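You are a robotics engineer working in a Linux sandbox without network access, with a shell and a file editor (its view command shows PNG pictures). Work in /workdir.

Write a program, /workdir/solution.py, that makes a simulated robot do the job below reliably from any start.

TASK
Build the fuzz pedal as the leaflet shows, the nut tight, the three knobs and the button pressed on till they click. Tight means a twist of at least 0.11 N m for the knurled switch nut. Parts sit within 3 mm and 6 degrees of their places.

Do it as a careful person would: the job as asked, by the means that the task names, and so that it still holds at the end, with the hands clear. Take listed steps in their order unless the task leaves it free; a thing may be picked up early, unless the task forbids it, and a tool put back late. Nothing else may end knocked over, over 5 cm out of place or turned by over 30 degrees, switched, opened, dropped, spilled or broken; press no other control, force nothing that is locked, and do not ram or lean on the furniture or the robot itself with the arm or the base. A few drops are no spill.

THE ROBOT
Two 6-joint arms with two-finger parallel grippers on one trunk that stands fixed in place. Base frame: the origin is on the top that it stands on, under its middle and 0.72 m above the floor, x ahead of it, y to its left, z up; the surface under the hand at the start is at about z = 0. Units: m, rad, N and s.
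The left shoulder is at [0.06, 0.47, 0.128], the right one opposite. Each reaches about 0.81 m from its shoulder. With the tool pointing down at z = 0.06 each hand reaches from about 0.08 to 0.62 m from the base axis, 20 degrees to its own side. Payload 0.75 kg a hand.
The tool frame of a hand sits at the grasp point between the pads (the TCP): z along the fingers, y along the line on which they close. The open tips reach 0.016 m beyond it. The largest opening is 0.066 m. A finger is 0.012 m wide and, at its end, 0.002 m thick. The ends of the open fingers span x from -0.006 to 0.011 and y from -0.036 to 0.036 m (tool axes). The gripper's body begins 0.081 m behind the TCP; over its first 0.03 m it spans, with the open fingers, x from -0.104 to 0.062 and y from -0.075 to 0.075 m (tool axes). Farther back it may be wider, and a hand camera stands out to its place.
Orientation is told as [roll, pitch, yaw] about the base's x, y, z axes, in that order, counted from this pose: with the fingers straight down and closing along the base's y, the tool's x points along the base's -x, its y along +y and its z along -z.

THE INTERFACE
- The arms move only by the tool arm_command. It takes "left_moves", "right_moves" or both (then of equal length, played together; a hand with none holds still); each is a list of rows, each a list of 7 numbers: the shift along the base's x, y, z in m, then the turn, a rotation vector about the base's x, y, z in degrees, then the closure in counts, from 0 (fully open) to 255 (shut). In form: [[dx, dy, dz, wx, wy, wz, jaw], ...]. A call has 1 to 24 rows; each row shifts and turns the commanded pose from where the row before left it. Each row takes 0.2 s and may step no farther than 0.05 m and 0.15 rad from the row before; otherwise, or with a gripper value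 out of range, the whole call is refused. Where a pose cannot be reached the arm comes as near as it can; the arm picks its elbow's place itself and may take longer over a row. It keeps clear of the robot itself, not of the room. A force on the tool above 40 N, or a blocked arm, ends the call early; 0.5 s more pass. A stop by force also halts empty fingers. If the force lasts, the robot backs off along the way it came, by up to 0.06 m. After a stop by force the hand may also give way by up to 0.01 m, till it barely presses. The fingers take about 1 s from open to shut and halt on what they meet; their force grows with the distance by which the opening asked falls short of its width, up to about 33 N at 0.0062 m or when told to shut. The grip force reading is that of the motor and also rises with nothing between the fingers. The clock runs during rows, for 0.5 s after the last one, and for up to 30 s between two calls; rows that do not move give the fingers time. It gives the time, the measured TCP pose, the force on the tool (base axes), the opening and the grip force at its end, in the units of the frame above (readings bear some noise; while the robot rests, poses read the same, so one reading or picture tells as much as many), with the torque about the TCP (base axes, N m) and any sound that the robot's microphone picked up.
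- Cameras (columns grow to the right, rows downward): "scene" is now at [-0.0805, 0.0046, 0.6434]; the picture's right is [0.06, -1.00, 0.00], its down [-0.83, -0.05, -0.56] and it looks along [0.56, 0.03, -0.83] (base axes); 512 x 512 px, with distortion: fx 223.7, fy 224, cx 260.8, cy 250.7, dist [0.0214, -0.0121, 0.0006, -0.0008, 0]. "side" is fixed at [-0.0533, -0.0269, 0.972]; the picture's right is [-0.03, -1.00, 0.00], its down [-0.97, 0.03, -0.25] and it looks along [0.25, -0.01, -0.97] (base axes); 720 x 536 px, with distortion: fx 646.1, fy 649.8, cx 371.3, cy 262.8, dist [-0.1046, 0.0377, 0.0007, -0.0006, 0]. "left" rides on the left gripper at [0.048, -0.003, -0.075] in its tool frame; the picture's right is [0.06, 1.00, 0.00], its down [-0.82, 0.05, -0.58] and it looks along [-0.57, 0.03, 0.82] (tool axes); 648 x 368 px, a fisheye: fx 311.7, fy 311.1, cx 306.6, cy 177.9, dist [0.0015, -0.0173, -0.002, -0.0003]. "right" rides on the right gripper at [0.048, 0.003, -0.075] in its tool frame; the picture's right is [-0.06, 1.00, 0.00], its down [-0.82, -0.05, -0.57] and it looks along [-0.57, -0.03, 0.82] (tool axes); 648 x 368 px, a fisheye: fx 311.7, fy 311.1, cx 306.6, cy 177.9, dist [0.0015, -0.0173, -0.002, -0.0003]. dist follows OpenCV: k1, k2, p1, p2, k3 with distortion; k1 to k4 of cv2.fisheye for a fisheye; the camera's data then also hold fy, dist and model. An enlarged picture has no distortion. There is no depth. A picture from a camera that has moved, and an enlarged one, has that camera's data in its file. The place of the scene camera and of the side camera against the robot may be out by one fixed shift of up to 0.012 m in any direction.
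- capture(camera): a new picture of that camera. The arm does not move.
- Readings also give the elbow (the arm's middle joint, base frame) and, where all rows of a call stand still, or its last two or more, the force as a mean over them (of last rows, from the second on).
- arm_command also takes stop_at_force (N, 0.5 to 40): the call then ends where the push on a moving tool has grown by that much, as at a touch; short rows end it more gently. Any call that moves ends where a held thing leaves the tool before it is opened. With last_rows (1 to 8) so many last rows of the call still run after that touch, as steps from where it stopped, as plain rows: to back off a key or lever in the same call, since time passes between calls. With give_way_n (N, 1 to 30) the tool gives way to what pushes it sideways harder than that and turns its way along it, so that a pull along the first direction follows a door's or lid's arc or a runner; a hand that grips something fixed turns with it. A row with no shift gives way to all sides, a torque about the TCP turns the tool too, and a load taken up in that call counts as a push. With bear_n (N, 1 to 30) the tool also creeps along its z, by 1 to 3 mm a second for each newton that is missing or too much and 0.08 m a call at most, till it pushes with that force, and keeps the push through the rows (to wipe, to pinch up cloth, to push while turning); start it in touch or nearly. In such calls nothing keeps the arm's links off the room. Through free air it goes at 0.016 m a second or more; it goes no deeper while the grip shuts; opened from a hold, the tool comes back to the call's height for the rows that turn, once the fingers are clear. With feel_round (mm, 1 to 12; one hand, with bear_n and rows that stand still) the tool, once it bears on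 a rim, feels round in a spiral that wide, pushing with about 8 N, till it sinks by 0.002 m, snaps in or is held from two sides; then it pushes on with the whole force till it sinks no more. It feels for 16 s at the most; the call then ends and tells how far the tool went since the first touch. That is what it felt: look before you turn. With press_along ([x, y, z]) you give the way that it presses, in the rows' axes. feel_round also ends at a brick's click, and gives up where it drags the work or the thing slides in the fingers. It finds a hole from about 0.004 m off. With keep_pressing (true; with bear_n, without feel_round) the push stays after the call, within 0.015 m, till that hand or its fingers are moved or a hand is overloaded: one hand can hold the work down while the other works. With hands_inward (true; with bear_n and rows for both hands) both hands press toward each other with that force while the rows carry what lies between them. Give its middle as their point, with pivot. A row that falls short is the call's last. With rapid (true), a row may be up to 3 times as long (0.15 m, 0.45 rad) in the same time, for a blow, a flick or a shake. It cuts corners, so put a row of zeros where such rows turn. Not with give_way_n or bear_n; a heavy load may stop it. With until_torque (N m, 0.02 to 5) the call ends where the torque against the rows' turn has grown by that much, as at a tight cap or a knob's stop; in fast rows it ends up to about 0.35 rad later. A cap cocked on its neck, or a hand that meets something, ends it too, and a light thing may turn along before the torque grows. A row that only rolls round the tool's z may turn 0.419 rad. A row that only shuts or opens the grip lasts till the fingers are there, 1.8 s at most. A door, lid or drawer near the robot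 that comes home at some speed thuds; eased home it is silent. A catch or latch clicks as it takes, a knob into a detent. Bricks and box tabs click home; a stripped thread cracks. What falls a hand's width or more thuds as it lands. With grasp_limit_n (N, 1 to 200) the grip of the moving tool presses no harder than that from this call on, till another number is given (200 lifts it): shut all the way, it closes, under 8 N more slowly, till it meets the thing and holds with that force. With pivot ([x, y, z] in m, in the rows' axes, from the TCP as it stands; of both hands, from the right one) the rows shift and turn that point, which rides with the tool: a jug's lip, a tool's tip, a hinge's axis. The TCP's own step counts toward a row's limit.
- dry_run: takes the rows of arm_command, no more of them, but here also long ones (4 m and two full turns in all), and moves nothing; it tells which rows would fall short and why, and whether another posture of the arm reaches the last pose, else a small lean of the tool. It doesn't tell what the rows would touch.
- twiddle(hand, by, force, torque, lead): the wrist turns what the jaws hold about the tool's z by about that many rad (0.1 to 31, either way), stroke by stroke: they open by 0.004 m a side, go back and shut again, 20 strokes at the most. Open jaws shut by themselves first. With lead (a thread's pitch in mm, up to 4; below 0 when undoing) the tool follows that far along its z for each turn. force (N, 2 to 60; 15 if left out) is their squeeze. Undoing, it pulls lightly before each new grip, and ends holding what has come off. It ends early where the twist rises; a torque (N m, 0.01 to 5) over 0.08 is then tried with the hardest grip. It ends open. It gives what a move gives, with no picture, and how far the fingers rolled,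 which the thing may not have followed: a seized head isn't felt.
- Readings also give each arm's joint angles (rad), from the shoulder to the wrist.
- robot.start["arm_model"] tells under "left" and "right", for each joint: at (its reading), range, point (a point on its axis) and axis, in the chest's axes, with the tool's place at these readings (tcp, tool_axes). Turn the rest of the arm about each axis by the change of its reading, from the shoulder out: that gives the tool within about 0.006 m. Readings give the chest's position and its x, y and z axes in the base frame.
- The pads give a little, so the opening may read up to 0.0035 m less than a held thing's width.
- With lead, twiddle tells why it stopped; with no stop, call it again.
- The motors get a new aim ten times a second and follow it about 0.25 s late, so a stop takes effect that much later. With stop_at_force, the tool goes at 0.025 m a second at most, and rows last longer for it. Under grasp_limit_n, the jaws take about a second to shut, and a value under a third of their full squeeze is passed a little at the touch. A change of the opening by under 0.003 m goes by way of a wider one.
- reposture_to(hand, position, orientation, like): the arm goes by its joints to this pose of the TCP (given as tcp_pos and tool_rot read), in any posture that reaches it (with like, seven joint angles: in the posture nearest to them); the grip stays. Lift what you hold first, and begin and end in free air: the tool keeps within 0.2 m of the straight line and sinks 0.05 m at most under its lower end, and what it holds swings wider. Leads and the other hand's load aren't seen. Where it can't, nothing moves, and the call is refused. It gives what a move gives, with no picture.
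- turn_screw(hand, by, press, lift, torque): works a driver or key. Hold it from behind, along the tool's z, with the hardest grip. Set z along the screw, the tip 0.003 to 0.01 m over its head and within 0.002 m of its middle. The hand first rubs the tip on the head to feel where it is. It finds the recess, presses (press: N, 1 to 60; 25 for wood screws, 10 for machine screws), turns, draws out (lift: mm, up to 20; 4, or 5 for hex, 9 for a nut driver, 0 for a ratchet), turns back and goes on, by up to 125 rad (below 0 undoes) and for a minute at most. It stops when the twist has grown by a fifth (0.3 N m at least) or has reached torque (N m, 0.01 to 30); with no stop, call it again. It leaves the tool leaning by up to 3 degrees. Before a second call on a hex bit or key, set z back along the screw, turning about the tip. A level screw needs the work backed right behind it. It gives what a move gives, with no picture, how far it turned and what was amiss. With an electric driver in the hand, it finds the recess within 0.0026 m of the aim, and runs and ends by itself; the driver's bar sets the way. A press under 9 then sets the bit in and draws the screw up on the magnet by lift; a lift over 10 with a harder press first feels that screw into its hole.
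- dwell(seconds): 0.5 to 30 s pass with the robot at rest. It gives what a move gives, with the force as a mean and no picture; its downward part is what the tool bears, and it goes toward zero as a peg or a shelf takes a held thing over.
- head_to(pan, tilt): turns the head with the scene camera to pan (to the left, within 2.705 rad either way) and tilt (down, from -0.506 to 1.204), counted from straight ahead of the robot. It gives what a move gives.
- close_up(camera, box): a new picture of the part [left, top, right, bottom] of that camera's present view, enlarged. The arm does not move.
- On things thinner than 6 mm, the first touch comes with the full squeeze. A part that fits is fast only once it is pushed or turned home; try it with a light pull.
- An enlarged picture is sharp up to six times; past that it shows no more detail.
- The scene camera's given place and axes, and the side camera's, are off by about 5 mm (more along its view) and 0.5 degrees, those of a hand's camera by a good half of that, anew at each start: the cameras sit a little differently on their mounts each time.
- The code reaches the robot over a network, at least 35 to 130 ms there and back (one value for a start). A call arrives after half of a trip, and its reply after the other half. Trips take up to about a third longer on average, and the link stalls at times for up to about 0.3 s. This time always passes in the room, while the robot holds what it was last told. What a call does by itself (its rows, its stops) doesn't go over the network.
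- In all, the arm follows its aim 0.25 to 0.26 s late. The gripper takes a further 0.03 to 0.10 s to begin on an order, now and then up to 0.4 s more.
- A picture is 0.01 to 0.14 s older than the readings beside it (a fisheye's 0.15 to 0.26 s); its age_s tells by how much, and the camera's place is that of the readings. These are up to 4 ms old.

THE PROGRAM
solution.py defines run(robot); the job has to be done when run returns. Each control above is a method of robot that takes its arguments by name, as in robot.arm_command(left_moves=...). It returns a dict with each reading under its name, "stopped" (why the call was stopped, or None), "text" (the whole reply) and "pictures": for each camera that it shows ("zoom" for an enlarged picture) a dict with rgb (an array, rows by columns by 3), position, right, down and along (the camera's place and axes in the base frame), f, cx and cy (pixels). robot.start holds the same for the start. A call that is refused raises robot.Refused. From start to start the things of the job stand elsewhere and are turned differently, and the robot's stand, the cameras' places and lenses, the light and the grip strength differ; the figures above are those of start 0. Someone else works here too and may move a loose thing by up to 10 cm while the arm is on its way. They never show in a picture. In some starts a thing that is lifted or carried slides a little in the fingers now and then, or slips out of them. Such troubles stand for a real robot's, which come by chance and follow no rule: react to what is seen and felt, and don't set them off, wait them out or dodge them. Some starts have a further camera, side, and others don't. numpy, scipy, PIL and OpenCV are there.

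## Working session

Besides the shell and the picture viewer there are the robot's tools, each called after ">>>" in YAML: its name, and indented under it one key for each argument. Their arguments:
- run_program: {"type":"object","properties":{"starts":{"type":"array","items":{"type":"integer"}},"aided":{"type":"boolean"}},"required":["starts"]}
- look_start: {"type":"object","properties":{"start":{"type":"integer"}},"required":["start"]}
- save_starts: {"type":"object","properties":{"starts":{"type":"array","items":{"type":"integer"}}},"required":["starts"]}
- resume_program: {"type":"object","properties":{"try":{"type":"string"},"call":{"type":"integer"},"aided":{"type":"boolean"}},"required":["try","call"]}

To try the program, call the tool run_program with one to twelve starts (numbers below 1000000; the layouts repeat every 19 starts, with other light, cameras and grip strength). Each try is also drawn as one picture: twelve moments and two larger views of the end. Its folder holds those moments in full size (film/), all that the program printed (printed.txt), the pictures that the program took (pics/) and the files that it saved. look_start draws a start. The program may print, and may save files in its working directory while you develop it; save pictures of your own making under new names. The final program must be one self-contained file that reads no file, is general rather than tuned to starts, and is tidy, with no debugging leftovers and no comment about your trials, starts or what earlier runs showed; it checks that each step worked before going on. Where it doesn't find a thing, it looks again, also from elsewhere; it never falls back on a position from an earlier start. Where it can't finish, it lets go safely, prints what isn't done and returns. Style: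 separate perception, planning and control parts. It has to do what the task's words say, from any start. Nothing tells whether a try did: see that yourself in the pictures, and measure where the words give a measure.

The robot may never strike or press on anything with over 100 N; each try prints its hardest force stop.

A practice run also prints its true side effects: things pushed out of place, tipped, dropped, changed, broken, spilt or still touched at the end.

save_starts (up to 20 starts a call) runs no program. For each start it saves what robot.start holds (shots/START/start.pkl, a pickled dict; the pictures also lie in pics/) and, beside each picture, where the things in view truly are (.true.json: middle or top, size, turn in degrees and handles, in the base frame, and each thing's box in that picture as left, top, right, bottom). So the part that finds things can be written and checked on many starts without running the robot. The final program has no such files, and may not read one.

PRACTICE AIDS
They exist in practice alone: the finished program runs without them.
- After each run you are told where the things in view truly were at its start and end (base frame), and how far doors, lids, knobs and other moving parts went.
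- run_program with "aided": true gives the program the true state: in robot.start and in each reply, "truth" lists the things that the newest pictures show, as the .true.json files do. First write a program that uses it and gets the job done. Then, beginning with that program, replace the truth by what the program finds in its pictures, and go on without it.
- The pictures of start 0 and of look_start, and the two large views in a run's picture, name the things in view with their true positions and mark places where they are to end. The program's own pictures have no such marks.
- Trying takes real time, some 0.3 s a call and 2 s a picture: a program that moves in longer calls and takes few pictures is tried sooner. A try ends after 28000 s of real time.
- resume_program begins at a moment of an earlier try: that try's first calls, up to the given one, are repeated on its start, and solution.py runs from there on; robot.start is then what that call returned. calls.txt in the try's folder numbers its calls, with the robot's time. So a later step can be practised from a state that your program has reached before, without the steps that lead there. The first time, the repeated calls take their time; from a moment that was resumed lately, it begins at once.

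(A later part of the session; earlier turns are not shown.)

```bash
cd /workdir; sed -n 1,340p src/80_steps.py
```

```text
# ======================================================================================
# Control: the job
# ======================================================================================

class Job:
    """Builds the pedal one small step at a time, each chosen from what is now believed."""

    PITCH = 1.0 * MM        # of the switch's thread
    ROUND_NUT = 34          # mm, the opening with which the fingers come down round the nut

    def __init__(self, robot):
        self.robot, self.belief = robot, Belief()
        self.arms = {hand: Arm(robot, self.belief, hand) for hand in HANDS}
        self.arm = self.arms["left"]        # the arm at work; the other one is parked
        self.survey = None
        self.done, self.failed_grasps = set(), {name: [] for name in PARTS}
        self.flaws = []                     # what is amiss and cannot be undone
        self.survey_due = False             # whether the table is not as it was last seen
        self.has_bearings = False           # whether it is known how the arms truly stand
        self.nut_ways = []                  # the last estimates of how far the nut has still to go down
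        self.short_strokes = 0              # how many strokes running have found the nut fast
        self.bearing = 16                   # N, with which the pedal is held down while the nut is tightened
        fixtures = {"post": (pillar((40, 30, 700)), (0, 0, 0)), "post's foot": (pillar((48, 0, 30)), (0, 0, 0))}
        for hand, arm in self.arms.items():
            shoulder = arm.chain.points[0] * (1, 1, 0)
            fixtures[hand + " foot"] = pillar((115, 0, 20), (80, 20, 190)), shoulder
            fixtures[hand + " guard"] = pillar((135, 0, 20), (93, 20, 190)), shoulder     # the robot keeps out of this
        for name, (shape, place) in fixtures.items():
            self.belief.shapes[name] = shape
            self.belief.place(name, None, pose(place), spread(0.1 * MM, 0.01 * DEG))

    def remaining(self):
        return [name for name in PARTS if name not in self.done]

    def build(self):
        """Go on till the pedal is built or one part has taken too many steps."""
        troubles, steps, troubled = 0, 0, False
        while self.remaining() and steps < 16:
            name = self.remaining()[0]
            try:
                if troubled:
                    self.recover(troubles)
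                troubled = False
                self.advance(name)
            except (Trouble, self.robot.Refused) as trouble:
                print(f"{trouble}; trying again")
                troubles, troubled = troubles + 1, True
            troubles, steps = (0, 0) if name in self.done else (troubles, steps + 1)

    def let_go(self):
        """Set down whatever is still held, and take the hand away."""
        arm = self.arm
        for _ in range(3):
            try:
                self.get_clear()
                if arm.load:
                    self.set_down(arm.load, self.as_it_hangs(arm.load), anyhow=True)
                self.park(arm)
                return
            except (Trouble, self.robot.Refused) as trouble:
                print(trouble)

    def advance(self, name):
        """Do whatever the next part now needs."""
        knocks = sum(arm.knocks for arm in self.arms.values())
        self.belief.berth = (25 * (not self.has_bearings) + 10 * min(knocks, 2)) * MM
        if self.survey is None:
            self.clear_view()
            self.take_stock()
        elif self.arm.load:
            self.deliver(self.arm.load)
        elif not self.has_bearings:
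            self.get_bearings()
        elif name not in self.belief.shapes or "base" not in self.belief.shapes:
            self.search(name if "base" in self.belief.shapes else "base")
        elif name == "base":
            self.prepare_base()
        elif self.belief.parent[name] != "base":
            self.pick(name)
        elif name == "nut":
            self.screw_nut()
        elif name in CLICKING:
            self.press_home(name)

    # ---- keeping track of things

    def park(self, arm):
        arm.travel(pose((0.27, (1 if arm.hand == "left" else -1) * 0.44, 0.2), DOWN))

    def clear_view(self):
        """From the start: draw each hand back, away from what hangs over the table, and park it."""
        Survey(self.robot, self.belief).find_microphone(np.arange(0.36, 0.53, 0.04), 25, least=0.21)
        for hand, arm in self.arms.items():
            side = 1 if hand == "left" else -1
            arm.edge_away()
            _, y, z = arm.tool[:3, 3]
            if side * y < 0.33:
                arm.travel(pose((0.2, side * min(side * y, 0.3), z), DOWN))
                arm.travel(pose((0.2, side * 0.3, 0.2), DOWN))
            self.park(arm)

    def take_stock(self):
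        """Find the whole table anew, forgetting what was learnt of how the arms stand."""
        belief, mistaken = self.belief, self.survey.mistaken if self.survey else []
        for hand, arm in self.arms.items():
            belief.add_arm(hand, arm.chain, arm.angles)
        for name in PARTS:
            if belief.parent.get(name) is None:
                belief.shapes.pop(name, None)
        self.survey, self.has_bearings, self.survey_due = Survey(self.robot, belief, mistaken), False, False
        table = self.survey.table_map()
        self.survey.furnish(table)
        self.survey.update(table)

    def get_bearings(self):
        """Each hand looks at a large thing, which shows how the arm truly stands, provided that the thing lay still."""
        belief, seen = self.belief, set()
        marks = [name for name in ("base", "board", "battery", "shell")
                 if name in belief.shapes and belief.parent[name] is None]
        for hand in HANDS if marks else ():
            stances = [(*self.lookout(name, {hand: 2 * marks.index(name)}), name) for name in marks]
            cost, _, tool, name = min(stances, key=lambda entry: entry[0])
            if cost < 50:
                self.use(hand).travel(tool)
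                self.look_over(name)
                seen.add(name)
        self.park(self.arm)
        self.survey.update(self.survey.table_map())
        self.has_bearings = True
        if seen & self.survey.rough:
            self.take_stock()

    def lookout(self, name, handicaps):
        """The cost, hand and tool pose of the handiest stance for a look at a part."""
        middle = apply(self.belief.pose(name), self.belief.shapes[name].middle()) + 0.012 * EZ
        return choose_stance(self.belief, lookouts(middle), FULL_OPENING, handicaps)

    def look_over(self, name):
        """Look at a large part that lies on the table, or at the pedal."""
        if name == "base" and "shell" in self.belief.riders("base"):
            self.find_pedal("button")
            self.survey.rough.discard("base")
        else:
            self.inspect(name)
        if name == "base" and tilt_of(self.belief.pose("base")) < 7 * DEG:
            self.lies_flat("base")

    def use(self, hand):
        if self.arm.hand != hand:
            self.park(self.arm)
        self.arm = self.arms[hand]
        return self.arm

    def forget(self, name, why):
        """Give up the believed place of a part; returns the trouble to raise."""
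        self.belief.attach(name, None)
        self.belief.shapes.pop(name, None)
        self.done.discard(name)
        return Trouble(f"the {PARTS[name].label} {why}")

    def get_clear(self):
        """Lift the hand off the work, with the part if it still holds one."""
        arm = self.arm
        arm.ease()
        if arm.load in CLICKING and arm.has_clicked:
            self.done.add(arm.load)
            self.release(arm.load, "base")
        elif arm.has_lost_hold():
            print(self.forget(arm.load, "has left the fingers"))
        if not arm.load:
            arm.set_jaws(min(max(arm.opening, arm.width + 8), FULL_OPENING))
        if arm.tool[2, 3] < 0.12:
            arm.withdraw(0.05 * EZ)

    def recover(self, troubles):
        """After any trouble: get the hand clear and survey the table again; after several, doubt everything."""
        if self.survey is None:
            return
        self.get_clear()
        if (troubles % 3 == 0 or not self.has_bearings) and not self.arm.load:
            self.park(self.arm)
            self.take_stock()
        elif self.survey_due or not self.arm.load:
            self.park(self.arm)
            self.survey.update(self.survey.table_map())
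            self.survey_due = False
        if "base" in self.belief.shapes and "shell" not in self.done and self.base_lies_badly():
            self.done.discard("base")

    def search(self, name):
        """Look for a part with each hand's camera in turn and, last of all, where it belongs on the pedal."""
        may_be_on = name in SMALL and not self.survey.mistakes_at(name, self.seat(name)[:3, 3])
        self.survey.mistaken.clear()
        stations = (0.25, 0.45, 30), (0.3, 0.25, 45), (0.2, 0.08, 45), (0.2, 0.15, 135), (0.22, 0.25, 170)
        for hand, (x, y, turn) in itertools.product(sorted(HANDS, key=self.handicaps(1).get), stations):
            arm = self.use(hand)
            postures = arm.way_to(ready_pose(hand, x, y, 0.17, turn))
            if postures is not None:
                arm.follow(postures)
                u, v = arm.camera.centre
                view = arm.camera.close_up([u - 200, 0, u + 200, v + 25])       # the part that the fingers leave free
                self.survey.update(TableMap([view], self.belief.pose(arm.camera.name)), arm.camera.name)
            if name in self.belief.shapes:
                return
        if not may_be_on:
            raise Trouble(f"the {PARTS[name].label} is nowhere to be seen")
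        self.belief.shapes[name] = plain_shape(name)
        self.belief.place(name, "base", shifted(seat_of(name), 4 * MM * EZ), spread(3 * MM, 8 * DEG))
        self.belief.attach(name, None)
        self.survey.rough.add(name)

    def inspect(self, name):
        """Look at a loose part from close by."""
        camera = self.arm.camera
        if camera.finger_sightings < 2:
            camera.find_fingers()
        if name in self.survey.rough or not camera.look(name):
            if not camera.recognise(name):
                self.survey.mistaken.append((name, self.belief.pose(name)[:3, 3] * (1, 1, 0)))
                raise self.forget(name, "is not where it was seen")
            self.survey.rough.discard(name)
        frame = self.belief.pose(name)
        sunk = -apply(frame, np.vstack(self.belief.shapes[name].pieces))[:, 2].min()
        if sunk > 3 * MM:       # nothing lies under the mat, so the hand is higher than it is thought to be
            self.belief.observe_height(name, shifted(frame, sunk * EZ), 1 * MM)

    def watch(self, name):
        """Look at a part at the hand, which may have shifted; returns whether it was seen."""
        arm = self.arm
        if arm.camera.look(name, (spread(0.5 * MM, 1.5 * DEG), spread(3 * MM, 8 * DEG))):
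            return True
        return name == arm.load and arm.camera.find_among(name, swung(arm.tool, self.belief.pose(name)))

    def watch_pedal(self, name):
        """Look at what shows where a part belongs on the pedal, which may have been pushed."""
        belief, camera = self.belief, self.arm.camera
        covered = belief.parent.get("shell") == "base"
        for loose in ("shell", "board") if covered else ():
            belief.loosen(loose, sliding(0.2))
        outside = "shell" if covered else "board" if name == "shell" else "base"
        seen = camera.look(outside, (sliding(1), sliding(6), spread(4 * MM, 4 * DEG)), "base")
        if covered and not seen:
            seen = camera.find_among("shell", turned_about_switch(belief.pose("shell")), "base")
        if outside != "base":
            inside = camera.look("board" if name in SHAFTS else "switch", [sliding(0.2 if seen else 2)], "base")
            seen = seen or (inside and not covered)
        return seen

    def find_pedal(self, name):
        if not self.watch_pedal(name):
            self.belief.shapes.pop("base")
            self.survey_due = True
            raise Trouble("the pedal is not where it was seen")

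    def lies_flat(self, name, under=None, height=0.0):
        information = np.diag(np.array([0, 0, 1 / (0.4 * MM), 1 / (0.2 * DEG), 1 / (0.2 * DEG), 0]) ** 2)
        self.belief.observe(name, under, shifted(levelled(self.belief.pose(name, under)), height * EZ), information)

    # ---- taking and setting down

    def base_lies_badly(self):
        belief = self.belief
        cost = place_cost(belief, Room(belief, ["base", *belief.riders("base")]), "base", belief.pose("base"))[0]
        return tilt_of(belief.pose("base")) > 7 * DEG or (cost > 2 and cost > free_places(belief, "base", 1)[0].cost + 2.5)

    def prepare_base(self):
        """Leave the base where it is if both hands can work on it there, else take it up."""
        belief = self.belief
        if self.base_lies_badly():
            self.pick("base")
            return
        for hand in sorted(HANDS, key=self.handicaps(1).get):
            cost, _, tool = self.lookout("base", {hand: 0})
            if cost < 10:
                self.use(hand).travel(tool)
                self.look_over("base")
                if self.base_lies_badly():
                    return
        belief.shapes["switch"] = switch_shape(Shape(0.8))
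        belief.place("switch", "base", pose(), spread(0.05 * MM, 0.05 * DEG))
        self.done.add("base")

    def seat(self, name):
        """Where a part belongs."""
        if name in SHAFTS:
            return self.belief.pose("board") @ inverse(seat_of("board")) @ seat_of(name)
        return self.belief.pose("base") @ seat_of(name)

    def goals(self, name):
        """Where a part may be set down: its seat if its turn has come, or else a place on the mat for a new grip."""
        part, tilt = PARTS[name], tilt_of(self.belief.pose(name))
        if name == "base" and tilt < TUMBLED:
            return free_places(self.belief, name, 12)
        goals = []
        if name == self.remaining()[0] and "base" in self.belief.shapes and tilt < 40 * DEG:
            any_turn = part.round or (name in SHAFTS and name in self.survey.rough)
            seat = shifted(self.seat(name), (name in RINGS) * part.stops[-1][0] * MM * EZ)
            goals = [Goal(frame, 0, True) for frame in spun(seat, range(0, 360, 15) if any_turn else (0,))]
        return goals + regrip_goals(self.belief, name)

    def handicaps(self, other_hand_cost):
        return {hand: other_hand_cost * (hand != self.arm.hand) for hand in HANDS}

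    def plan_grasp(self, name, other_hand_cost):
        return choose_grasp(self.belief, name, self.goals(name), self.handicaps(other_hand_cost), self.failed_grasps[name])

    def pick(self, name):
        belief = self.belief
        grasp = self.plan_grasp(name, 0.2)
        for _ in range(2):
            if grasp is None:
                _, hand, *tools = self.lookout(name, self.handicaps(0.2))
            else:
                hand, tools = grasp.hand, [backed(belief.pose(name) @ grasp.tool, back) for back in (0.075, 0.06, 0.045)]
            self.use(hand).opening = FULL_OPENING if grasp is None else grasp.opening
            with self.trying(name, grasp):
                self.arm.travel(*tools)
                self.inspect(name)
                if name not in ("base", *CLICKING) and name == self.remaining()[0] and self.take_as_placed(name):
                    return
                grasp = self.plan_grasp(name, 2.0)
                if grasp is None:
                    raise self.forget(name, "cannot be taken as it seems to lie")
            if grasp.hand == hand:
                break
        with self.trying(name, grasp):
            self.take(name, grasp)

    @contextlib.contextmanager
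    def trying(self, name, grasp):
        """Remember a grasp as one to avoid if trouble comes of it."""
        try:
            yield
        except Trouble:
            self.failed_grasps[name] += [grasp] if grasp else []
            raise

    def take(self, name, grasp):
        arm, belief = self.use(grasp.hand), self.belief
        planned = belief.pose(name) @ grasp.tool
```

```bash
cd /workdir; sed -n 340,680p src/80_steps.py
```

```text
        planned = belief.pose(name) @ grasp.tool

        def tool(back):
            change = offset(planned, belief.pose(name) @ grasp.tool)
            if np.linalg.norm(change[:3]) > 0.025 or np.linalg.norm(change[3:]) > 25 * DEG:
                raise Trouble(f"the {PARTS[name].label} does not lie as it seemed to")
            return backed(belief.pose(name) @ grasp.tool, back)

        arm.opening = grasp.opening
        clear = 0.024 - apply(inverse(grasp.tool), belief.shapes[name].corners())[:, 2].min()
        arm.travel(tool(clear + 0.01))
        self.inspect(name)
        arm.settle(tool(clear), 1.2 * MM, 4 * MM, 1.5 * DEG)
        arm.glide(tool(0.002))
        self.watch(name)
        arm.settle(tool(0), 1.0 * MM, 1.3 * MM, 1.2 * DEG, tries=5)
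        arm.set_jaws(0)
        if abs(arm.width - grasp.width + 1) > 3.5:
            arm.opening = grasp.opening
            raise self.forget(name, "is not well between the fingers")
        arm.held_width, arm.has_clicked = arm.width, False
        belief.attach(name, arm.hand)
        belief.loosen(name, spread(1.0 * MM, 3 * DEG))
        arm.withdraw(0.04 * EZ)

    def deliver(self, name):
        """Take the carried part to its seat or, where this grip does not allow that, to a free place."""
        arm, belief = self.arm, self.belief
        goals = self.goals(name) if self.watch(name) else []
        in_part = belief.pose(arm.hand, name)
        _, goal = choose_goal(Room(belief), belief.true_chain(arm.hand), in_part, round(arm.width), goals, {})
        if goal is None:
            self.set_down(name, self.as_it_hangs(name))
        elif goal.is_seat:
            self.insert(name, yaw_of(inverse(self.seat(name)) @ goal.frame))
        else:
            self.set_down(name, goal.frame)

    def as_it_hangs(self, name):
        """The pose in which the carried part, or a fingertip, meets the mat at a free place under an upright hand."""
        tool = pose(free_places(self.belief, name, 1)[0].frame[:3, 3], ready_pose(self.arm.hand)[:3, :3])
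        lowest = apply(tool, self.arm.balls()[:, :3])[:, 2].min()
        return shifted(tool, -lowest * EZ) @ self.belief.pose(name, self.arm.hand)

    def holding_at(self, frame, height):
        """The tool pose that holds the carried part this high over a pose."""
        return shifted(frame, height * EZ) @ inverse(self.belief.pose(self.arm.load, self.arm.hand))

    def height_over(self, frame):
        return self.belief.pose(self.arm.load)[2, 3] - frame[2, 3]

    def lower(self, frame, lowest):
        """Bring the carried part down in short steps, to this height or a click; returns False if it is held up."""
        arm, stalls = self.arm, 0
        for _ in range(16):
            height = self.height_over(frame)
            if height < lowest + 1 * MM or arm.has_clicked:
                return True
            if stalls > 1:
                break
            arm.glide(self.holding_at(frame, max(height - 3.5 * MM, lowest - 0.5 * MM)))
            stalls += (height - self.height_over(frame) < 2 * MM) * int(max(arm.push, 0) / arm.TOUCH)
        return False

    def release(self, name, parent):
        arm = self.arm
        arm.ease()
        arm.set_jaws(min(arm.width + 7, FULL_OPENING))
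        self.belief.attach(name, parent)
        arm.withdraw(-0.045 * arm.tool[:3, 2])

    def set_down(self, name, frame, anyhow=False):
        self.arm.travel(self.holding_at(frame, 0.035))
        self.watch(name)
        self.arm.glide(self.holding_at(frame, 0.01))
        self.lower(frame, -0.015)
        if self.height_over(frame) > 8 * MM and not anyhow:
            self.survey_due = True
            raise Trouble(f"something lies where the {PARTS[name].label} was to go")
        self.release(name, None)
        self.belief.loosen(name, spread(2 * MM, 5 * DEG))
        self.belief.shapes[name] = plain_shape(name)
        self.survey.rough.add(name)
        self.inspect(name)

    # ---- fitting

    def insert(self, name, turn):
        """Line the carried part up over its seat, turned so about its axis, and lower it home."""
        arm, part = self.arm, PARTS[name]

        def seat():
            return self.seat(name) @ pose(rotation=rot(turn * EZ))

        first = part.stops[0][0] * MM
        hover = self.holding_at(seat(), max(first + 0.016, 0.07 - part.seat[2] * MM))
        if name == "shell":     # from straight above it would hide the pedal from the camera
            aside = 0.075 * hover[:3, 1] * np.sign(hover[:2, 1] @ (arm.chain.points[0] - hover[:3, 3])[:2])
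            arm.travel(*(shifted(hover, side * aside + rise * EZ) for rise in (0, 0.025) for side in (1, -1)))
        else:
            arm.travel(hover)
        self.find_pedal(name)
        self.watch(name)
        if name == "shell":
            arm.travel(self.holding_at(seat(), 0.066))
        self.nut_ways, arm.has_clicked = [], False
        for _ in range(4):
            arm.glide(self.holding_at(seat(), first + 0.002))
            if all(self.line_up(name, seat, *stop) for stop in np.array(part.stops) * MM) and self.bring_home(name, seat):
                self.release(name, "base")
                self.check_seat(name)
                return
            arm.withdraw((first + 0.014 - self.height_over(seat())) * EZ)
            self.check_hold(name, seat)
        raise Trouble(f"the {part.label} does not go on")

    def check_hold(self, name, seat):
        self.watch_pedal(name)
        if not self.watch(name) or lean_cost(self.holding_at(seat(), 0)) > 4:
            raise Trouble(f"the {PARTS[name].label} has shifted in the fingers")

    def line_up(self, name, seat, height, tolerance):
        """Hold the carried part this high over its seat, as both are seen from there; returns False if it is held up."""
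        if not self.lower(seat(), height + 1 * MM):
            return False
        for _ in range(1 if tolerance > 0.5 * MM else 6):
            self.check_hold(name, seat)
            if self.arm.settle(self.holding_at(seat(), height), tolerance, 2 * MM, 1.2 * DEG, tries=6):
                break
        return True

    def bring_home(self, name, seat):
        """Lower the lined-up part, feeling round where it is held up; returns whether it may be let go."""
        arm = self.arm
        if name in RINGS:
            return True
        if not self.lower(seat(), 4 * MM) and name in ("shell", *CLICKING):
            arm.bear(8, feel_round=3)
        if not arm.has_clicked:
            if not self.watch(name) or self.misfit(name)[2] > 5 * DEG:
                return False        # it has caught on something, or has turned in the fingers
            self.lower(seat(), -8 * MM)
        if name == "battery":
            return self.slide_into_bay(seat)
        if name == "shell" and self.watch(name) and self.height_over(seat()) > 2 * MM:
            arm.bear(8, feel_round=2)       # it stands on one of the base's ribs
        if name in CLICKING and not arm.has_clicked and self.height_over(seat()) < 5 * MM:
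            arm.bear(12)
        return (name in CLICKING and arm.has_clicked) or (self.watch(name) and self.height_over(seat()) < 2.5 * MM)

    def slide_into_bay(self, seat):
        """Push the battery toward the middle of its bay till it is off the ribs and well centred; returns whether it is."""
        for _ in range(4):
            self.arm.ease()
            self.check_hold("battery", seat)
            aside, above, _ = self.misfit("battery")
            if aside < 1.6 * MM and above < 1.5 * MM:
                return True
            self.arm.settle(self.holding_at(seat(), above), 0.4 * MM, 2 * MM, 1.2 * DEG, tries=4)
            self.lower(seat(), 0.0)
        return False

    def misfit(self, name):
        """How far a part is beside its seat, above it, and turned from it."""
        between = inverse(self.seat(name)) @ self.belief.pose(name)
        angle = tilt_of(between) if PARTS[name].round else np.linalg.norm(rotvec(between[:3, :3]))
        return np.hypot(*between[:2, 3]), between[2, 3], angle

    def take_as_placed(self, name):
        """Count a part to the pedal if it sits as it should, short of screwing or pressing it home."""
        aside, above, angle = self.misfit(name)
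        highest = {"nut": 7.5, **dict.fromkeys(CLICKING, 5)}.get(name, 1.8) * MM
        sits = (aside < (2.0 if name == "battery" else 2.6) * MM and -3 * MM < above < highest
                and angle < (8 if PARTS[name].round else 4) * DEG)
        self.belief.attach(name, "base" if sits else None)
        if sits and name not in ("nut", *CLICKING):
            self.lies_flat(name, "base", PARTS[name].seat[2] * MM)
            self.done.add(name)
        if "shell" in self.done:
            self.belief.shapes["board"] = BARE_SHAFTS       # no more of it shows
        return sits

    def check_seat(self, name):
        """See whether a part that was let go sits as it should; if not, it counts as loose again."""
        belief = self.belief
        self.watch_pedal(name)
        if name in RINGS:
            sink = belief.pose(name)[2, 3] - self.seat(name)[2, 3] - (0.0055 if name == "nut" else 0)
            belief.restate(name, inverse(belief.pose(name)) @ shifted(belief.pose(name), -sink * EZ))
            belief.loosen(name, spread(np.array([1, 1, 4]) * MM, 4 * DEG))
        seen = self.watch(name) or (name in RINGS and self.arm.camera.find_among(name, cocked(belief.pose("base"))))
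        if name in CLICKING and self.arm.has_clicked:
            self.done.add(name)
            if seen and self.misfit(name)[2] > 6 * DEG:
                self.flaws.append(f"the {PARTS[name].label} has clicked on askew")
        elif not seen:
            raise self.forget(name, "is not to be seen on the pedal")
        elif not self.take_as_placed(name):
            print(f"the {PARTS[name].label} does not sit right; taking it up again")

    def upright_tool(self, name, height):
        """The hand that best stands upright on a part's axis with its pads at this height over the seat, and its pose."""
        tools = spun(shifted(self.seat(name), height * EZ) @ pose(rotation=DOWN), range(0, 360, 30))
        return choose_stance(self.belief, [tool @ pose(-PADS) for tool in tools], self.ROUND_NUT * (name == "nut"),
                             self.handicaps(0.5), [name, "base", "switch"])[1:]

    def press_home(self, name):
        """Press on a knob or the button with the shut fingertips till it clicks."""
        hand, tool = self.upright_tool(name, PARTS[name].shape.bounds()[1][2] + 0.005)
        arm = self.use(hand)
        arm.opening = 2
        arm.travel(backed(tool, 0.025))
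        self.find_pedal(name)
        hand, tool = self.upright_tool(name, PARTS[name].shape.bounds()[1][2] + 0.005)
        arm.settle(backed(tool, 0.005))
        arm.has_clicked = False
        for force in (8, 15, 25):
            arm.send([], still=12, bear_n=force)
            if arm.has_clicked:
                self.done.add(name)
                break
        arm.opening = 40
        arm.withdraw(0.035 * EZ)
        self.find_pedal(name)
        if arm.has_clicked or (self.watch(name) and self.misfit(name)[1] < 1.2 * MM):
            self.done.add(name)
        else:
            self.belief.attach(name, None)
            print(f"the {PARTS[name].label} does not click; taking it up again")

    # ---- the nut

    def nut_stance(self, height):
        """The tool pose, at the present turn of the hand, this far over a grip on the nut."""
        place = np.r_[self.seat("nut")[:2, 3], self.belief.pose("nut")[2, 3] + 0.018 + height]
        return pose(place, rot(yaw_of(self.arm.tool @ pose(rotation=DOWN)) * EZ) @ DOWN)

    def take_nut(self):
        """From above the nut, wind the wrist back and grip it; returns how high it stands over its seat."""
        arm, belief = self.arm, self.belief
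        arm.wind_back()
        self.find_pedal("nut")
        belief.loosen("nut", spread(np.array([0, 0, 1]) * MM, 0))
        if not self.watch("nut"):
            raise Trouble("the nut is not to be seen")
        if self.misfit("nut")[1] < 6.5 * MM:    # it is round the bush
            centred = seat_of("nut") @ pose(rotation=rot(yaw_of(belief.local["nut"]) * EZ))
            belief.observe("nut", "base", centred, np.diag(np.array([1, 1, 0, 0, 0, 0]) / (0.2 * MM) ** 2))
        arm.settle(self.nut_stance(0.01), 2 * MM, 8 * MM, 2 * DEG)
        arm.glide(self.nut_stance(0.001))
        self.watch("nut")
        arm.settle(self.nut_stance(0), 0.8 * MM, 1.0 * MM, 1.0 * DEG, tries=6)
        arm.set_jaws(0)
        if not self.grips_nut():
            raise Trouble("the nut is not well between the fingers")
        return self.misfit("nut")[1]

    def grips_nut(self):
        return abs(self.arm.width - PARTS["nut"].grips[0].width + 1.5) < 2.5

    def leave_nut(self):
        """Open the fingers and lift them over the nut."""
        arm = self.arm
        arm.ease()
        arm.set_jaws(self.ROUND_NUT)
        arm.glide(shifted(arm.tool, 0.014 * EZ))

    def screw_nut(self):
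        """Run the nut down its thread and tighten it.

        Rubbing can pass for the twist of a tight nut, and the gap under it is too fine to go by
        alone. So it counts as tight only when it has been given more turns than the gap had room
        for and has then held fast in three strokes running, or has been given far more.
        """
        hand, tool = self.upright_tool("nut", 0.016)
        arm = self.use(hand)
        arm.opening = self.ROUND_NUT
        arm.travel(backed(tool, 0.025))
        for _ in range(20):
            gap = self.take_nut()
            if gap > 1.5 * MM or not self.nut_ways:
                self.nut_ways = [*self.nut_ways[-2:], gap]
            way = np.median(self.nut_ways)
            if way > 1.0 * MM:
                angle = min(5.4, 2 * np.pi * (way - 0.3 * MM) / self.PITCH)
                arm.roll(angle, bear_n=3)
            else:
                angle = self.tighten()
            self.nut_ways = [way - self.PITCH * angle / (2 * np.pi) for way in self.nut_ways]
            self.short_strokes = self.short_strokes + 1 if angle < 1.6 else 0
            self.leave_nut()
            if np.median(self.nut_ways) < (-0.6 if self.short_strokes >= 3 else -1.6) * MM:
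                self.done.add("nut")
                arm.withdraw(0.03 * EZ)
                self.find_pedal("nut")
                return
        raise Trouble("the nut does not run down")

    def tighten(self):
        """One stroke in short steps, bearing down so that the pedal stays put; returns its angle.

        It ends early where the twist stays high, the pads roll off the nut or the pedal turns along.
        """
        arm, step = self.arm, 0.3
        bearing = {"bear_n": self.bearing, "keep_pressing": True, "press_along": arm.square_push().tolist()}
        arm.send([], still=8, **bearing)
        twists = [0.0]
        while len(twists) < 15:
            before = arm.tool
            stopped = arm.roll(step, 0.06, **bearing)
            twists.append(arm.torque[2])
            walked = len(twists) > 2 and np.hypot(*(arm.tool - before)[:2, 3]) > 2 * MM
            lasting = np.mean(twists[-2:])
            if stopped or walked or not self.grips_nut() or lasting > 0.34:
                break
            if lasting > 0.15 and arm.camera.turn_of("shell") > 8 * DEG:
                self.bearing = min(self.bearing + 4, 28)
                break
        if self.grips_nut():
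            arm.send([], still=3, bear_n=2, press_along=bearing["press_along"])
        return step * (len(twists) - 1)


def run(robot):
    job = Job(robot)
    try:
        job.build()
    except Exception as error:      # whatever it is, the hand still has to let go
        print(f"stopped by {error!r}")
    job.let_go()
    left_over = job.flaws + [PARTS[name].label for name in job.remaining()]
    print("not done: " + ", ".join(left_over) if left_over else "the pedal is built")
```

```bash
cd /workdir; cat src/70_arm.py; cat src/55_room.py
```

```text
# ======================================================================================
# Control: one arm
# ======================================================================================

class Trouble(Exception):
    """A step did not go as planned."""


class Friction:
    """Learns how far each joint rests off its aim: by a sag, and by a drag against its last turn."""

    USUAL = np.array([2.5, 11, 6, 2.8, 3.2, 2.5]) * 1e-3

    def __init__(self, sag):
        self.sag, self.drag = sag, self.USUAL.copy()
        self.doubt = np.array([np.diag([0.01, 0.25 * drag]) ** 2 for drag in self.USUAL])

    def unsettle(self):
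        self.doubt[:, 0, 0] += (0.5 * self.USUAL) ** 2

    def learn(self, leads, turned, sense):
        """Take in a move: the aims' leads over the joints at its end, their turns, and the way each was last driven."""
        far = np.abs(turned).max()
        self.doubt += np.array([np.diag([1e-6 + (0.015 * far) ** 2, (0.02 * drag) ** 2]) for drag in self.USUAL])
        if far < 0.06:
            sense = np.sign(turned) * (np.abs(turned) > 1e-3)
        stuck = np.sign(leads - self.sag) * (np.abs(leads - self.sag) > self.drag)
        for joint, side in enumerate(np.where(sense == 0, stuck, sense)):
            if side:
                reach = self.doubt[joint] @ (1, side)
                gain = reach / (reach @ (1, side) + 2.5e-3 ** 2)
                change = gain * (leads[joint] - self.sag[joint] - side * self.drag[joint])
                self.sag[joint] += change[0]
                self.drag[joint] = np.clip(self.drag[joint] + change[1], 0.5 * self.USUAL[joint], 2.5 * self.USUAL[joint])
                self.doubt[joint] -= np.outer(gain, reach)


class Arm:
    """Moves one hand to poses of the belief, allowing for the friction in its joints."""

    SMALLEST = np.array([0.5, 1.5, 1.2, 1.2, 1.5, 1.2]) * 1e-3      # lesser turns of a joint are left out
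    TOUCH = 2.5                                                     # N
    GIVE = 0.5 * MM                                                 # of the arm, for each newton on the hand

    def __init__(self, robot, belief, hand):
        self.robot, self.belief, self.hand = robot, belief, hand
        self.chain = Chain(robot.start, hand)
        belief.add_arm(hand, self.chain, self.read_angles(robot.start))
        self.camera = HandCamera(robot, belief, hand)
        self.aim = self.first_aim()
        self.friction = Friction(self.aim - self.angles)
        self.opening, self.held_width = FULL_OPENING, 0.0
        self.has_clicked = False            # whether a click was heard since the hand set to work on its part
        self.knocks = 0                     # how often it has run into something
        self.free_strains = [2.0] * 3       # what the shoulder's torque has read on ways down through free air
        self.note(robot.start)

    @property
    def angles(self):
        return self.belief.angles[self.hand]

    @property
    def tool(self):
        return self.belief.pose(self.hand)

    @property
    def load(self):
        return next((name for name in PARTS if self.belief.parent.get(name) == self.hand), None)

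    def has_lost_hold(self):
        return self.load is not None and self.width < self.held_width - 5

    def first_aim(self):
        """What the joints are told at the start: the hand sags from a pose that points straight down."""
        tool, slopes = self.chain.jacobian(self.angles)
        told = pose(tool[:3, 3] + 9 * MM * EZ, DOWN if np.abs(tool[:3, :3] - DOWN).max() < 0.05 else tool[:3, :3])
        weights = np.array([1, 1, 1, 10, 10, 10])       # a stretched arm cannot have both, and the turn matters more
        slopes, error = weights[:, None] * slopes, weights * offset(tool, told)
        return self.angles + np.linalg.solve(slopes.T @ slopes + 0.05 ** 2 * np.eye(6), slopes.T @ error)

    def square_push(self):
        """The way to drive the hand so that the soft joints push straight down rather than outward."""
        tool, points, axes = self.chain.links(self.angles)
        swings = np.cross(axes, tool[:3, 3] - points)[:3]
        return unit(-swings[:, 2] * (1, 2, 1) @ swings)       # the shoulder gives twice as much as the elbow

    def crept(self, force, way):
        """What the joints are told after the robot has let the hand creep this way till it bears with this force."""
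        tool, slopes = self.chain.jacobian(self.aim)
        rising = tool[2, :3] @ slopes[:3]
        lead = rising @ (self.aim - self.angles - self.friction.sag)
        depth = lead + np.abs(rising) @ self.friction.drag + (force + 5) * self.GIVE
        return self.aim - depth / way[2] * np.linalg.solve(slopes, np.r_[way @ tool[:3, :3], 0, 0, 0])

    def read_angles(self, reply):
        rough = np.array(reply[self.hand + "_joint angles"])[self.chain.used]
        fine = self.chain.solve(read_pose(reply, self.hand), rough)
        return fine if fine is not None and np.abs(fine - rough).max() < 0.02 else rough

    def note(self, reply):
        self.reply, self.width = reply, reply[self.hand + "_gripper_width"] / MM
        self.force, self.torque = np.array(reply[self.hand + "_force"]), np.array(reply[self.hand + "_torque"])
        self.has_clicked |= any(sound in reply.get("text", "").partition("heard:")[2] for sound in ("snap", "click"))
        self.belief.shapes[self.hand] = finger_shape(FULL_OPENING if self.width > 65.3 else round(self.width, 1))
        self.belief.arm_moved(self.hand, self.read_angles(reply))

    def strain(self):
        """The torque with which the shoulder bears down, friction included, and its lever."""
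        tool, points, axes = self.chain.links(self.angles)
        swing = np.cross(axes[1], tool[:3, 3] - points[1])
        return np.sign(swing[2]) * (swing @ self.force + axes[1] @ self.torque), max(abs(swing[2]), 0.1)

    @property
    def push(self):
        """The force with which the hand presses down on something."""
        torque, lever = self.strain()
        return (torque - np.percentile(self.free_strains, 85)) / lever

    def send(self, aims, still=0, sense=np.zeros(6), **options):
        """One call through these aims for the joints; returns why it was stopped, if it was."""
        jaw = float(np.clip(255 * (1 - self.opening / FULL_OPENING), 0, 255))
        frames, before = [self.chain.forward(angles) for angles in (self.aim, *aims)], self.angles
        rows = [[*(b[:3, 3] - a[:3, 3]).tolist(), *(rotvec(b[:3, :3] @ a[:3, :3].T) / DEG).tolist(), jaw]
                for a, b in zip(frames, frames[1:])] + [[0.0] * 6 + [jaw]] * still
        self.note(self.robot.arm_command(**{self.hand + "_moves": rows}, **options))
        self.aim = aims[-1] if len(aims) else self.aim
        stopped = self.reply["stopped"] or ("out of reach" if "out of reach" in self.reply["text"] else None)
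        if stopped or "bear_n" in options:
            self.aim = self.angles.copy() if stopped else self.crept(options["bear_n"], options.get("press_along", -EZ))
            self.friction.unsettle()
        elif len(aims):
            if sense[1] > 0 and frames[0][2, 3] - frames[-1][2, 3] > 0.012 and (self.angles - before)[1] > 0.01:
                self.free_strains.append(self.strain()[0])
            if self.push < self.TOUCH or np.abs(self.angles - before).max() > 0.1:
                self.friction.learn(self.aim - self.angles, self.angles - before, sense)
        return stopped

    def follow(self, postures, speed=0.18):
        """Go through the postures, starting and stopping gently."""
        path = np.array([self.angles, *postures])
        frames = [self.chain.forward(angles) for angles in path]
        steps = np.array([offset(a, b) for a, b in zip(frames, frames[1:])])
        rows = np.maximum(np.linalg.norm(steps[:, :3], axis=1) / (0.2 * speed), np.linalg.norm(steps[:, 3:], axis=1) / 0.125)
        along = np.r_[0, np.cumsum(rows + 1e-9)]
        calls, before, sense = int(np.ceil(along[-1] / 19)), self.angles, np.zeros(6)
        for call in range(calls):
            count = int(np.ceil(along[-1] / calls)) + 2 * (along[-1] > 0.5)
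            pace = np.minimum(1, np.minimum(np.arange(1, count + 1), np.arange(count, 0, -1)) / 3 + 0.2)
            aims = []
            for mark in (call + np.cumsum(pace) / pace.sum()) * along[-1] / calls:
                angles = np.array([np.interp(mark, along, joint) for joint in path.T])
                turning = np.abs(angles - before) > self.SMALLEST
                sense, before = np.where(turning, np.sign(angles - before), sense), np.where(turning, angles, before)
                aims.append(angles + self.friction.sag + sense * self.friction.drag)
            stopped = self.send(aims, 2 * (call == calls - 1), sense)
            if stopped:
                self.knocks += "force" in stopped
                raise Trouble(f"the {self.hand} hand was {stopped}")
            if self.has_lost_hold():
                raise Trouble(f"the {PARTS[self.load].label} is slipping")

    def balls(self):
        balls = hand_balls(round(self.width))
        if self.load is None:
            return balls
        return np.vstack([balls, load_balls(self.belief.shapes[self.load], self.belief.pose(self.load, self.hand))])

    def way_to(self, *targets):
        """Postures that lead through free air to a tool pose (of several, the first that has room round it), or None."""
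        chain, room, balls = self.belief.true_chain(self.hand), Room(self.belief), self.balls()
        ends = [end for end in map(chain.posture, targets) if end is not None]
        for end in sorted(ends, key=lambda end: -min(room.arm_gap(chain, end, balls), 0.012)):
            postures = route(room, chain, self.angles, end, balls)
            if postures is not None:
                return postures
        return None

    def travel(self, *targets):
        postures = self.way_to(*targets)
        if postures is None:
            raise Trouble(f"the {self.hand} hand has no free way")
        self.follow(postures)

    def check_near(self, target, distance):
        """Short moves are not checked for clearance, so none may be long."""
        miss = self.miss(target)
        if np.linalg.norm(miss[:3]) > distance or np.linalg.norm(miss[3:]) > 40 * DEG:
            raise Trouble(f"the {self.hand} hand is far from where it should be")

    def glide(self, target, speed=0.06):
        """Go straight to a tool pose nearby."""
        self.check_near(target, 0.15)
        chain = self.belief.true_chain(self.hand)
        end = chain.solve(target, self.angles)
        postures = None if end is None else chain.line(self.angles, end)
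        if postures is None:
            raise Trouble(f"the {self.hand} hand cannot reach")
        self.follow(postures, speed)

    def withdraw(self, shift):
        """Go straight back from the work by this shift, or by as much of it as leaves the hand's body clear."""
        chain, room = self.belief.true_chain(self.hand), Room(self.belief)
        least = min(room.arm_gap(chain, self.angles, HAND_BALLS), 3 * MM) - 1 * MM
        for share in (1, 0.75, 0.5, 0.25):
            end = chain.solve(shifted(self.tool, share * shift), self.angles)
            if end is not None and room.arm_gap(chain, end, HAND_BALLS) > least:
                self.glide(shifted(self.tool, share * shift), 0.08)
                return

    def edge_away(self):
        """Take the hand back or to its own side, whichever way leads best away from what is near it."""
        room, side = Room(self.belief), 1 if self.hand == "left" else -1
        if room.gap(self.tool, HAND_BALLS) < 0.03:
            ways = [0.08 * rot(side * turn * DEG * EZ) @ EX for turn in range(180, 89, -15)]
            gaps = [sum(room.gap(shifted(self.tool, share * way), HAND_BALLS, 0.1) for share in (0.2, 0.5, 1))
                    for way in ways]
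            self.glide(shifted(self.tool, ways[np.argmax(gaps)]))

    def ease(self):
        """Stop pressing, without moving."""
        self.send([self.angles + self.friction.sag], still=1)

    def bear(self, force, **options):
        """Press straight down with this force."""
        self.send([], still=10, bear_n=force, press_along=[0, 0, -1], **options)

    def miss(self, target):
        """The shift of the pads and the turn, both in base axes, that would bring the tool to the target."""
        tool = self.tool
        return np.r_[apply(target, PADS) - apply(tool, PADS), rotvec(target[:3, :3] @ tool[:3, :3].T)]

    def settle(self, target, across=0.8 * MM, height=2.0 * MM, angle=1.2 * DEG, tries=8):
        """Correct the tool's pose till it is this near the target; returns whether it already was.

        The demand eases with each try. The shoulder has by far the most friction, so it is not
        turned back where the other joints can do the work.
        """
        self.check_near(target, 0.06)
        allowed = np.array([across, across, height, angle, angle, angle])
        for attempt in range(tries):
            error = self.miss(target) / allowed
            if max(np.hypot(*error[:2]), abs(error[2]), np.linalg.norm(error[3:])) < 1 + 0.06 * attempt:
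                return attempt == 0
            tool, points, axes = self.belief.true_chain(self.hand).links(self.angles)
            slopes = np.c_[np.cross(axes, apply(tool, PADS) - points), axes].T / allowed[:, None]
            step = np.linalg.lstsq(slopes, error, rcond=None)[0]
            others = np.linalg.lstsq(slopes * (1, 0, 1, 1, 1, 1), error, rcond=None)[0]
            if step[1] < 0 and np.linalg.norm(slopes @ others - error) < 0.8:
                step = others
            self.follow([self.angles + step], 0.06)
        return False

    def roll(self, angle, step=0.4, **options):
        """Turn the last joint alone; a positive angle is clockwise for one who looks along the fingers."""
        sense = np.sign(self.chain.jacobian(self.angles)[1][5, 5])
        count = int(np.ceil(abs(angle) / step))
        turns = sense * angle * np.arange(1, count + 1) / count
        return self.send([self.aim + (0, 0, 0, 0, 0, turn) for turn in turns], **options)

    def wind_back(self):
        """Turn the last joint anticlockwise till it is near its stop."""
        sense = np.sign(self.chain.jacobian(self.angles)[1][5, 5])
        if abs(sense * self.angles[5] + 2.75) > 0.1:
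            self.roll(-2.75 - sense * self.angles[5])

    def set_jaws(self, opening, **options):
        self.opening = opening
        self.send([], still=1, **options)


# ======================================================================================
# Planning: clearance and routes
# ======================================================================================

HAND_BALLS = np.array([(48, 0, -75, 17), (-72, 0, -118, 38), (0, 0, -135, 42), (0, 0, -170, 42), (0, 0, -205, 45)]
                      + [(0, y, -98, 32) for y in (-52, -26, 0, 26, 52)]) * MM


@functools.lru_cache(maxsize=64)
def hand_balls(opening):
    """Balls (x, y, z, radius) in the tool frame that stand for the hand at an opening in millimetres."""
    fingers = [(2.4 + x * (5 + 0.35 * up), side * (opening / 2 + out), 16 - up, 0)
               for up in (0, 3, 6, 10, 14, 19, 25, 32, 40, 50, 60, 72) for side in (-1, 1)
               for x in (-1, -0.5, 0, 0.5, 1) for out in (0.1 * up, min(1.5 + 0.35 * up, 22))]
    return np.vstack([np.array(fingers) * MM, HAND_BALLS])


def load_balls(shape, in_tool):
    """Points on the box round a carried part, in the tool frame."""
    low, high = shape.bounds()
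    grid = [np.linspace(a, b, 2 + int((b - a) / 0.015)) for a, b in zip(low, high)]
    points = apply(in_tool, list(itertools.product(*grid)))
    return np.c_[points, np.zeros(len(points))]


class Room:
    """The things that stand about, as they are now believed to stand."""

    def __init__(self, belief, without=()):
        self.things = []
        for name, shape in belief.shapes.items():
            if name not in without and not belief.goes_with_hand(name):
                frame, (low, high) = belief.pose(name), shape.bounds()
                radius, berth = np.linalg.norm(high - low) / 2, belief.berth * (name in ("microphone", "leaflets"))
                self.things.append((shape, inverse(frame), apply(frame, shape.middle()), radius, berth))

    def gap(self, frame, balls, most=0.03):
        """The least distance between the things and these balls, given in a frame."""
        points, gap = apply(frame, balls[:, :3]), most
        for shape, back, middle, radius, berth in self.things:
            near = np.linalg.norm(points - middle, axis=1) - balls[:, 3] < radius + berth + gap
            if near.any():
                gap = min(gap, (shape.distance(apply(back, points[near])) - balls[near, 3]).min() - berth)
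        return gap

    def arm_gap(self, chain, angles, balls):
        """The clearance of hand and forearm; the fingertips may come down to the table."""
        tool, points, _ = chain.links(angles)
        forearm = np.c_[np.linspace(points[4], points[2], 8), np.full(8, 0.045)]
        over_table = apply(tool, balls[:, :3])[:, 2] - balls[:, 3]
        over_table[balls[:, 2] > 0] += 4 * MM
        return min(self.gap(tool, balls), self.gap(pose(), forearm), over_table.min())


def ready_pose(hand, x=0.22, y=0.24, z=0.13, turn=45):
    """The tool pointing down on the hand's own side, with the camera facing the middle of the table."""
    side = 1 if hand == "left" else -1
    return pose((x, side * y, z), rot(-side * turn * DEG * EZ) @ DOWN)


LEVERS = np.array([0.4, 0.45, 0.3, 0.2, 0.2, 0.1])      # roughly how far the hand moves for a turn of each joint


def joint_line(start, end):
    count = 1 + int(np.linalg.norm((end - start) * LEVERS) / 0.015)
    return list(np.linspace(start, end, count + 1)[1:])


def plain_ways(chain, start, end):
    """Lists of postures that take the tool from one to the other: straight, then over ever higher arches."""
    ends = [chain.forward(angles) for angles in (start, end)]
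    top = max(frame[2, 3] for frame in ends)
    for rise in (None, 0.0, 0.025, 0.05, 0.09):
        stops = [start, end]
        if rise is not None:
            stops[1:1] = [chain.solve(shifted(frame, (top + rise - frame[2, 3]) * EZ), angles)
                          for frame, angles in zip(ends, (start, end))]
        if all(stop is not None for stop in stops):
            legs = [chain.line(a, b) for a, b in zip(stops, stops[1:])]
            if all(leg is not None for leg in legs):
                yield sum(legs, [])


def winding_way(is_clear, chain, start, end):
    """Postures from one to the other, found by growing a random tree from each till the two meet; or None."""
    random, trees = np.random.default_rng(0), ([[start]], [[end]])

    def grow(tree, target):
        path = tree[np.argmin(np.linalg.norm((np.array([path[-1] for path in tree]) - target) * LEVERS, axis=1))]
        for angles in joint_line(path[-1], target):
            if not is_clear(angles):
                return path, False
            path = path + [angles]
            tree.append(path)
        return path, True

    def somewhere(tree):
        """A posture near one in the tree or, every other time, one over the open middle of the table."""
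        near = tree[random.integers(len(tree))][-1]
        place = random.uniform((0.14, -0.12, 0.06), (0.28, 0.12, 0.18)) + (0, chain.forward(near)[1, 3], 0)
        middle = chain.posture(pose(place, DOWN)) if random.random() < 0.5 else None
        if middle is None:
            return near + random.normal(0, 0.045 / LEVERS)
        return np.r_[middle[:5], random.choice([start[5], end[5], near[5]])]

    for side in (0, 1) * 250:
        path = grow(trees[side], somewhere(trees[side]))[0]
        other, met = grow(trees[1 - side], path[-1])
        if met:
            return straightened(is_clear, other + path[::-1] if side else path + other[::-1])
    return None


def straightened(is_clear, path):
    """The postures after the first of a path, with every corner cut that can be."""
    postures, here = [], 0
    while here < len(path) - 1:
        cuts = (k for k in range(len(path) - 1, here + 1, -2) if all(map(is_clear, joint_line(path[here], path[k]))))
        there = next(cuts, here + 1)
        postures, here = postures + joint_line(path[here], path[there]), there
    return postures


def route(room, chain, start, end, balls):
    """The plainest way between two postures that keeps well clear, else one that touches nothing, else None.

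    Near its ends a way need be no clearer than they are.
    """
    ends = np.array([chain.forward(angles) for angles in (start, end)])
    end_gaps = np.array([room.arm_gap(chain, angles, balls) for angles in (start, end)])
    if end_gaps[1] < -3 * MM:
        return None

    def is_clear(angles, wanted):
        tool = chain.forward(angles)
        if not chain.is_easy(angles) or tool[2, 2] > max(ends[:, 2, 2].max() + 0.05, -0.75):
            return False
        eased = end_gaps + 0.4 * np.maximum(np.linalg.norm(tool[:3, 3] - ends[:, :3, 3], axis=1) - 0.03, 0)
        return room.arm_gap(chain, angles, balls) > min(eased.min() - 1 * MM, wanted)

    for wanted in (15 * MM, 7 * MM, 1 * MM):
        check = functools.partial(is_clear, wanted=wanted)
        postures = next((way for way in plain_ways(chain, start, end) if all(map(check, way))), None)
        if postures is None and wanted < 10 * MM:
            postures = winding_way(check, chain, start, end)
        if postures is not None:
            return postures
    return None
```

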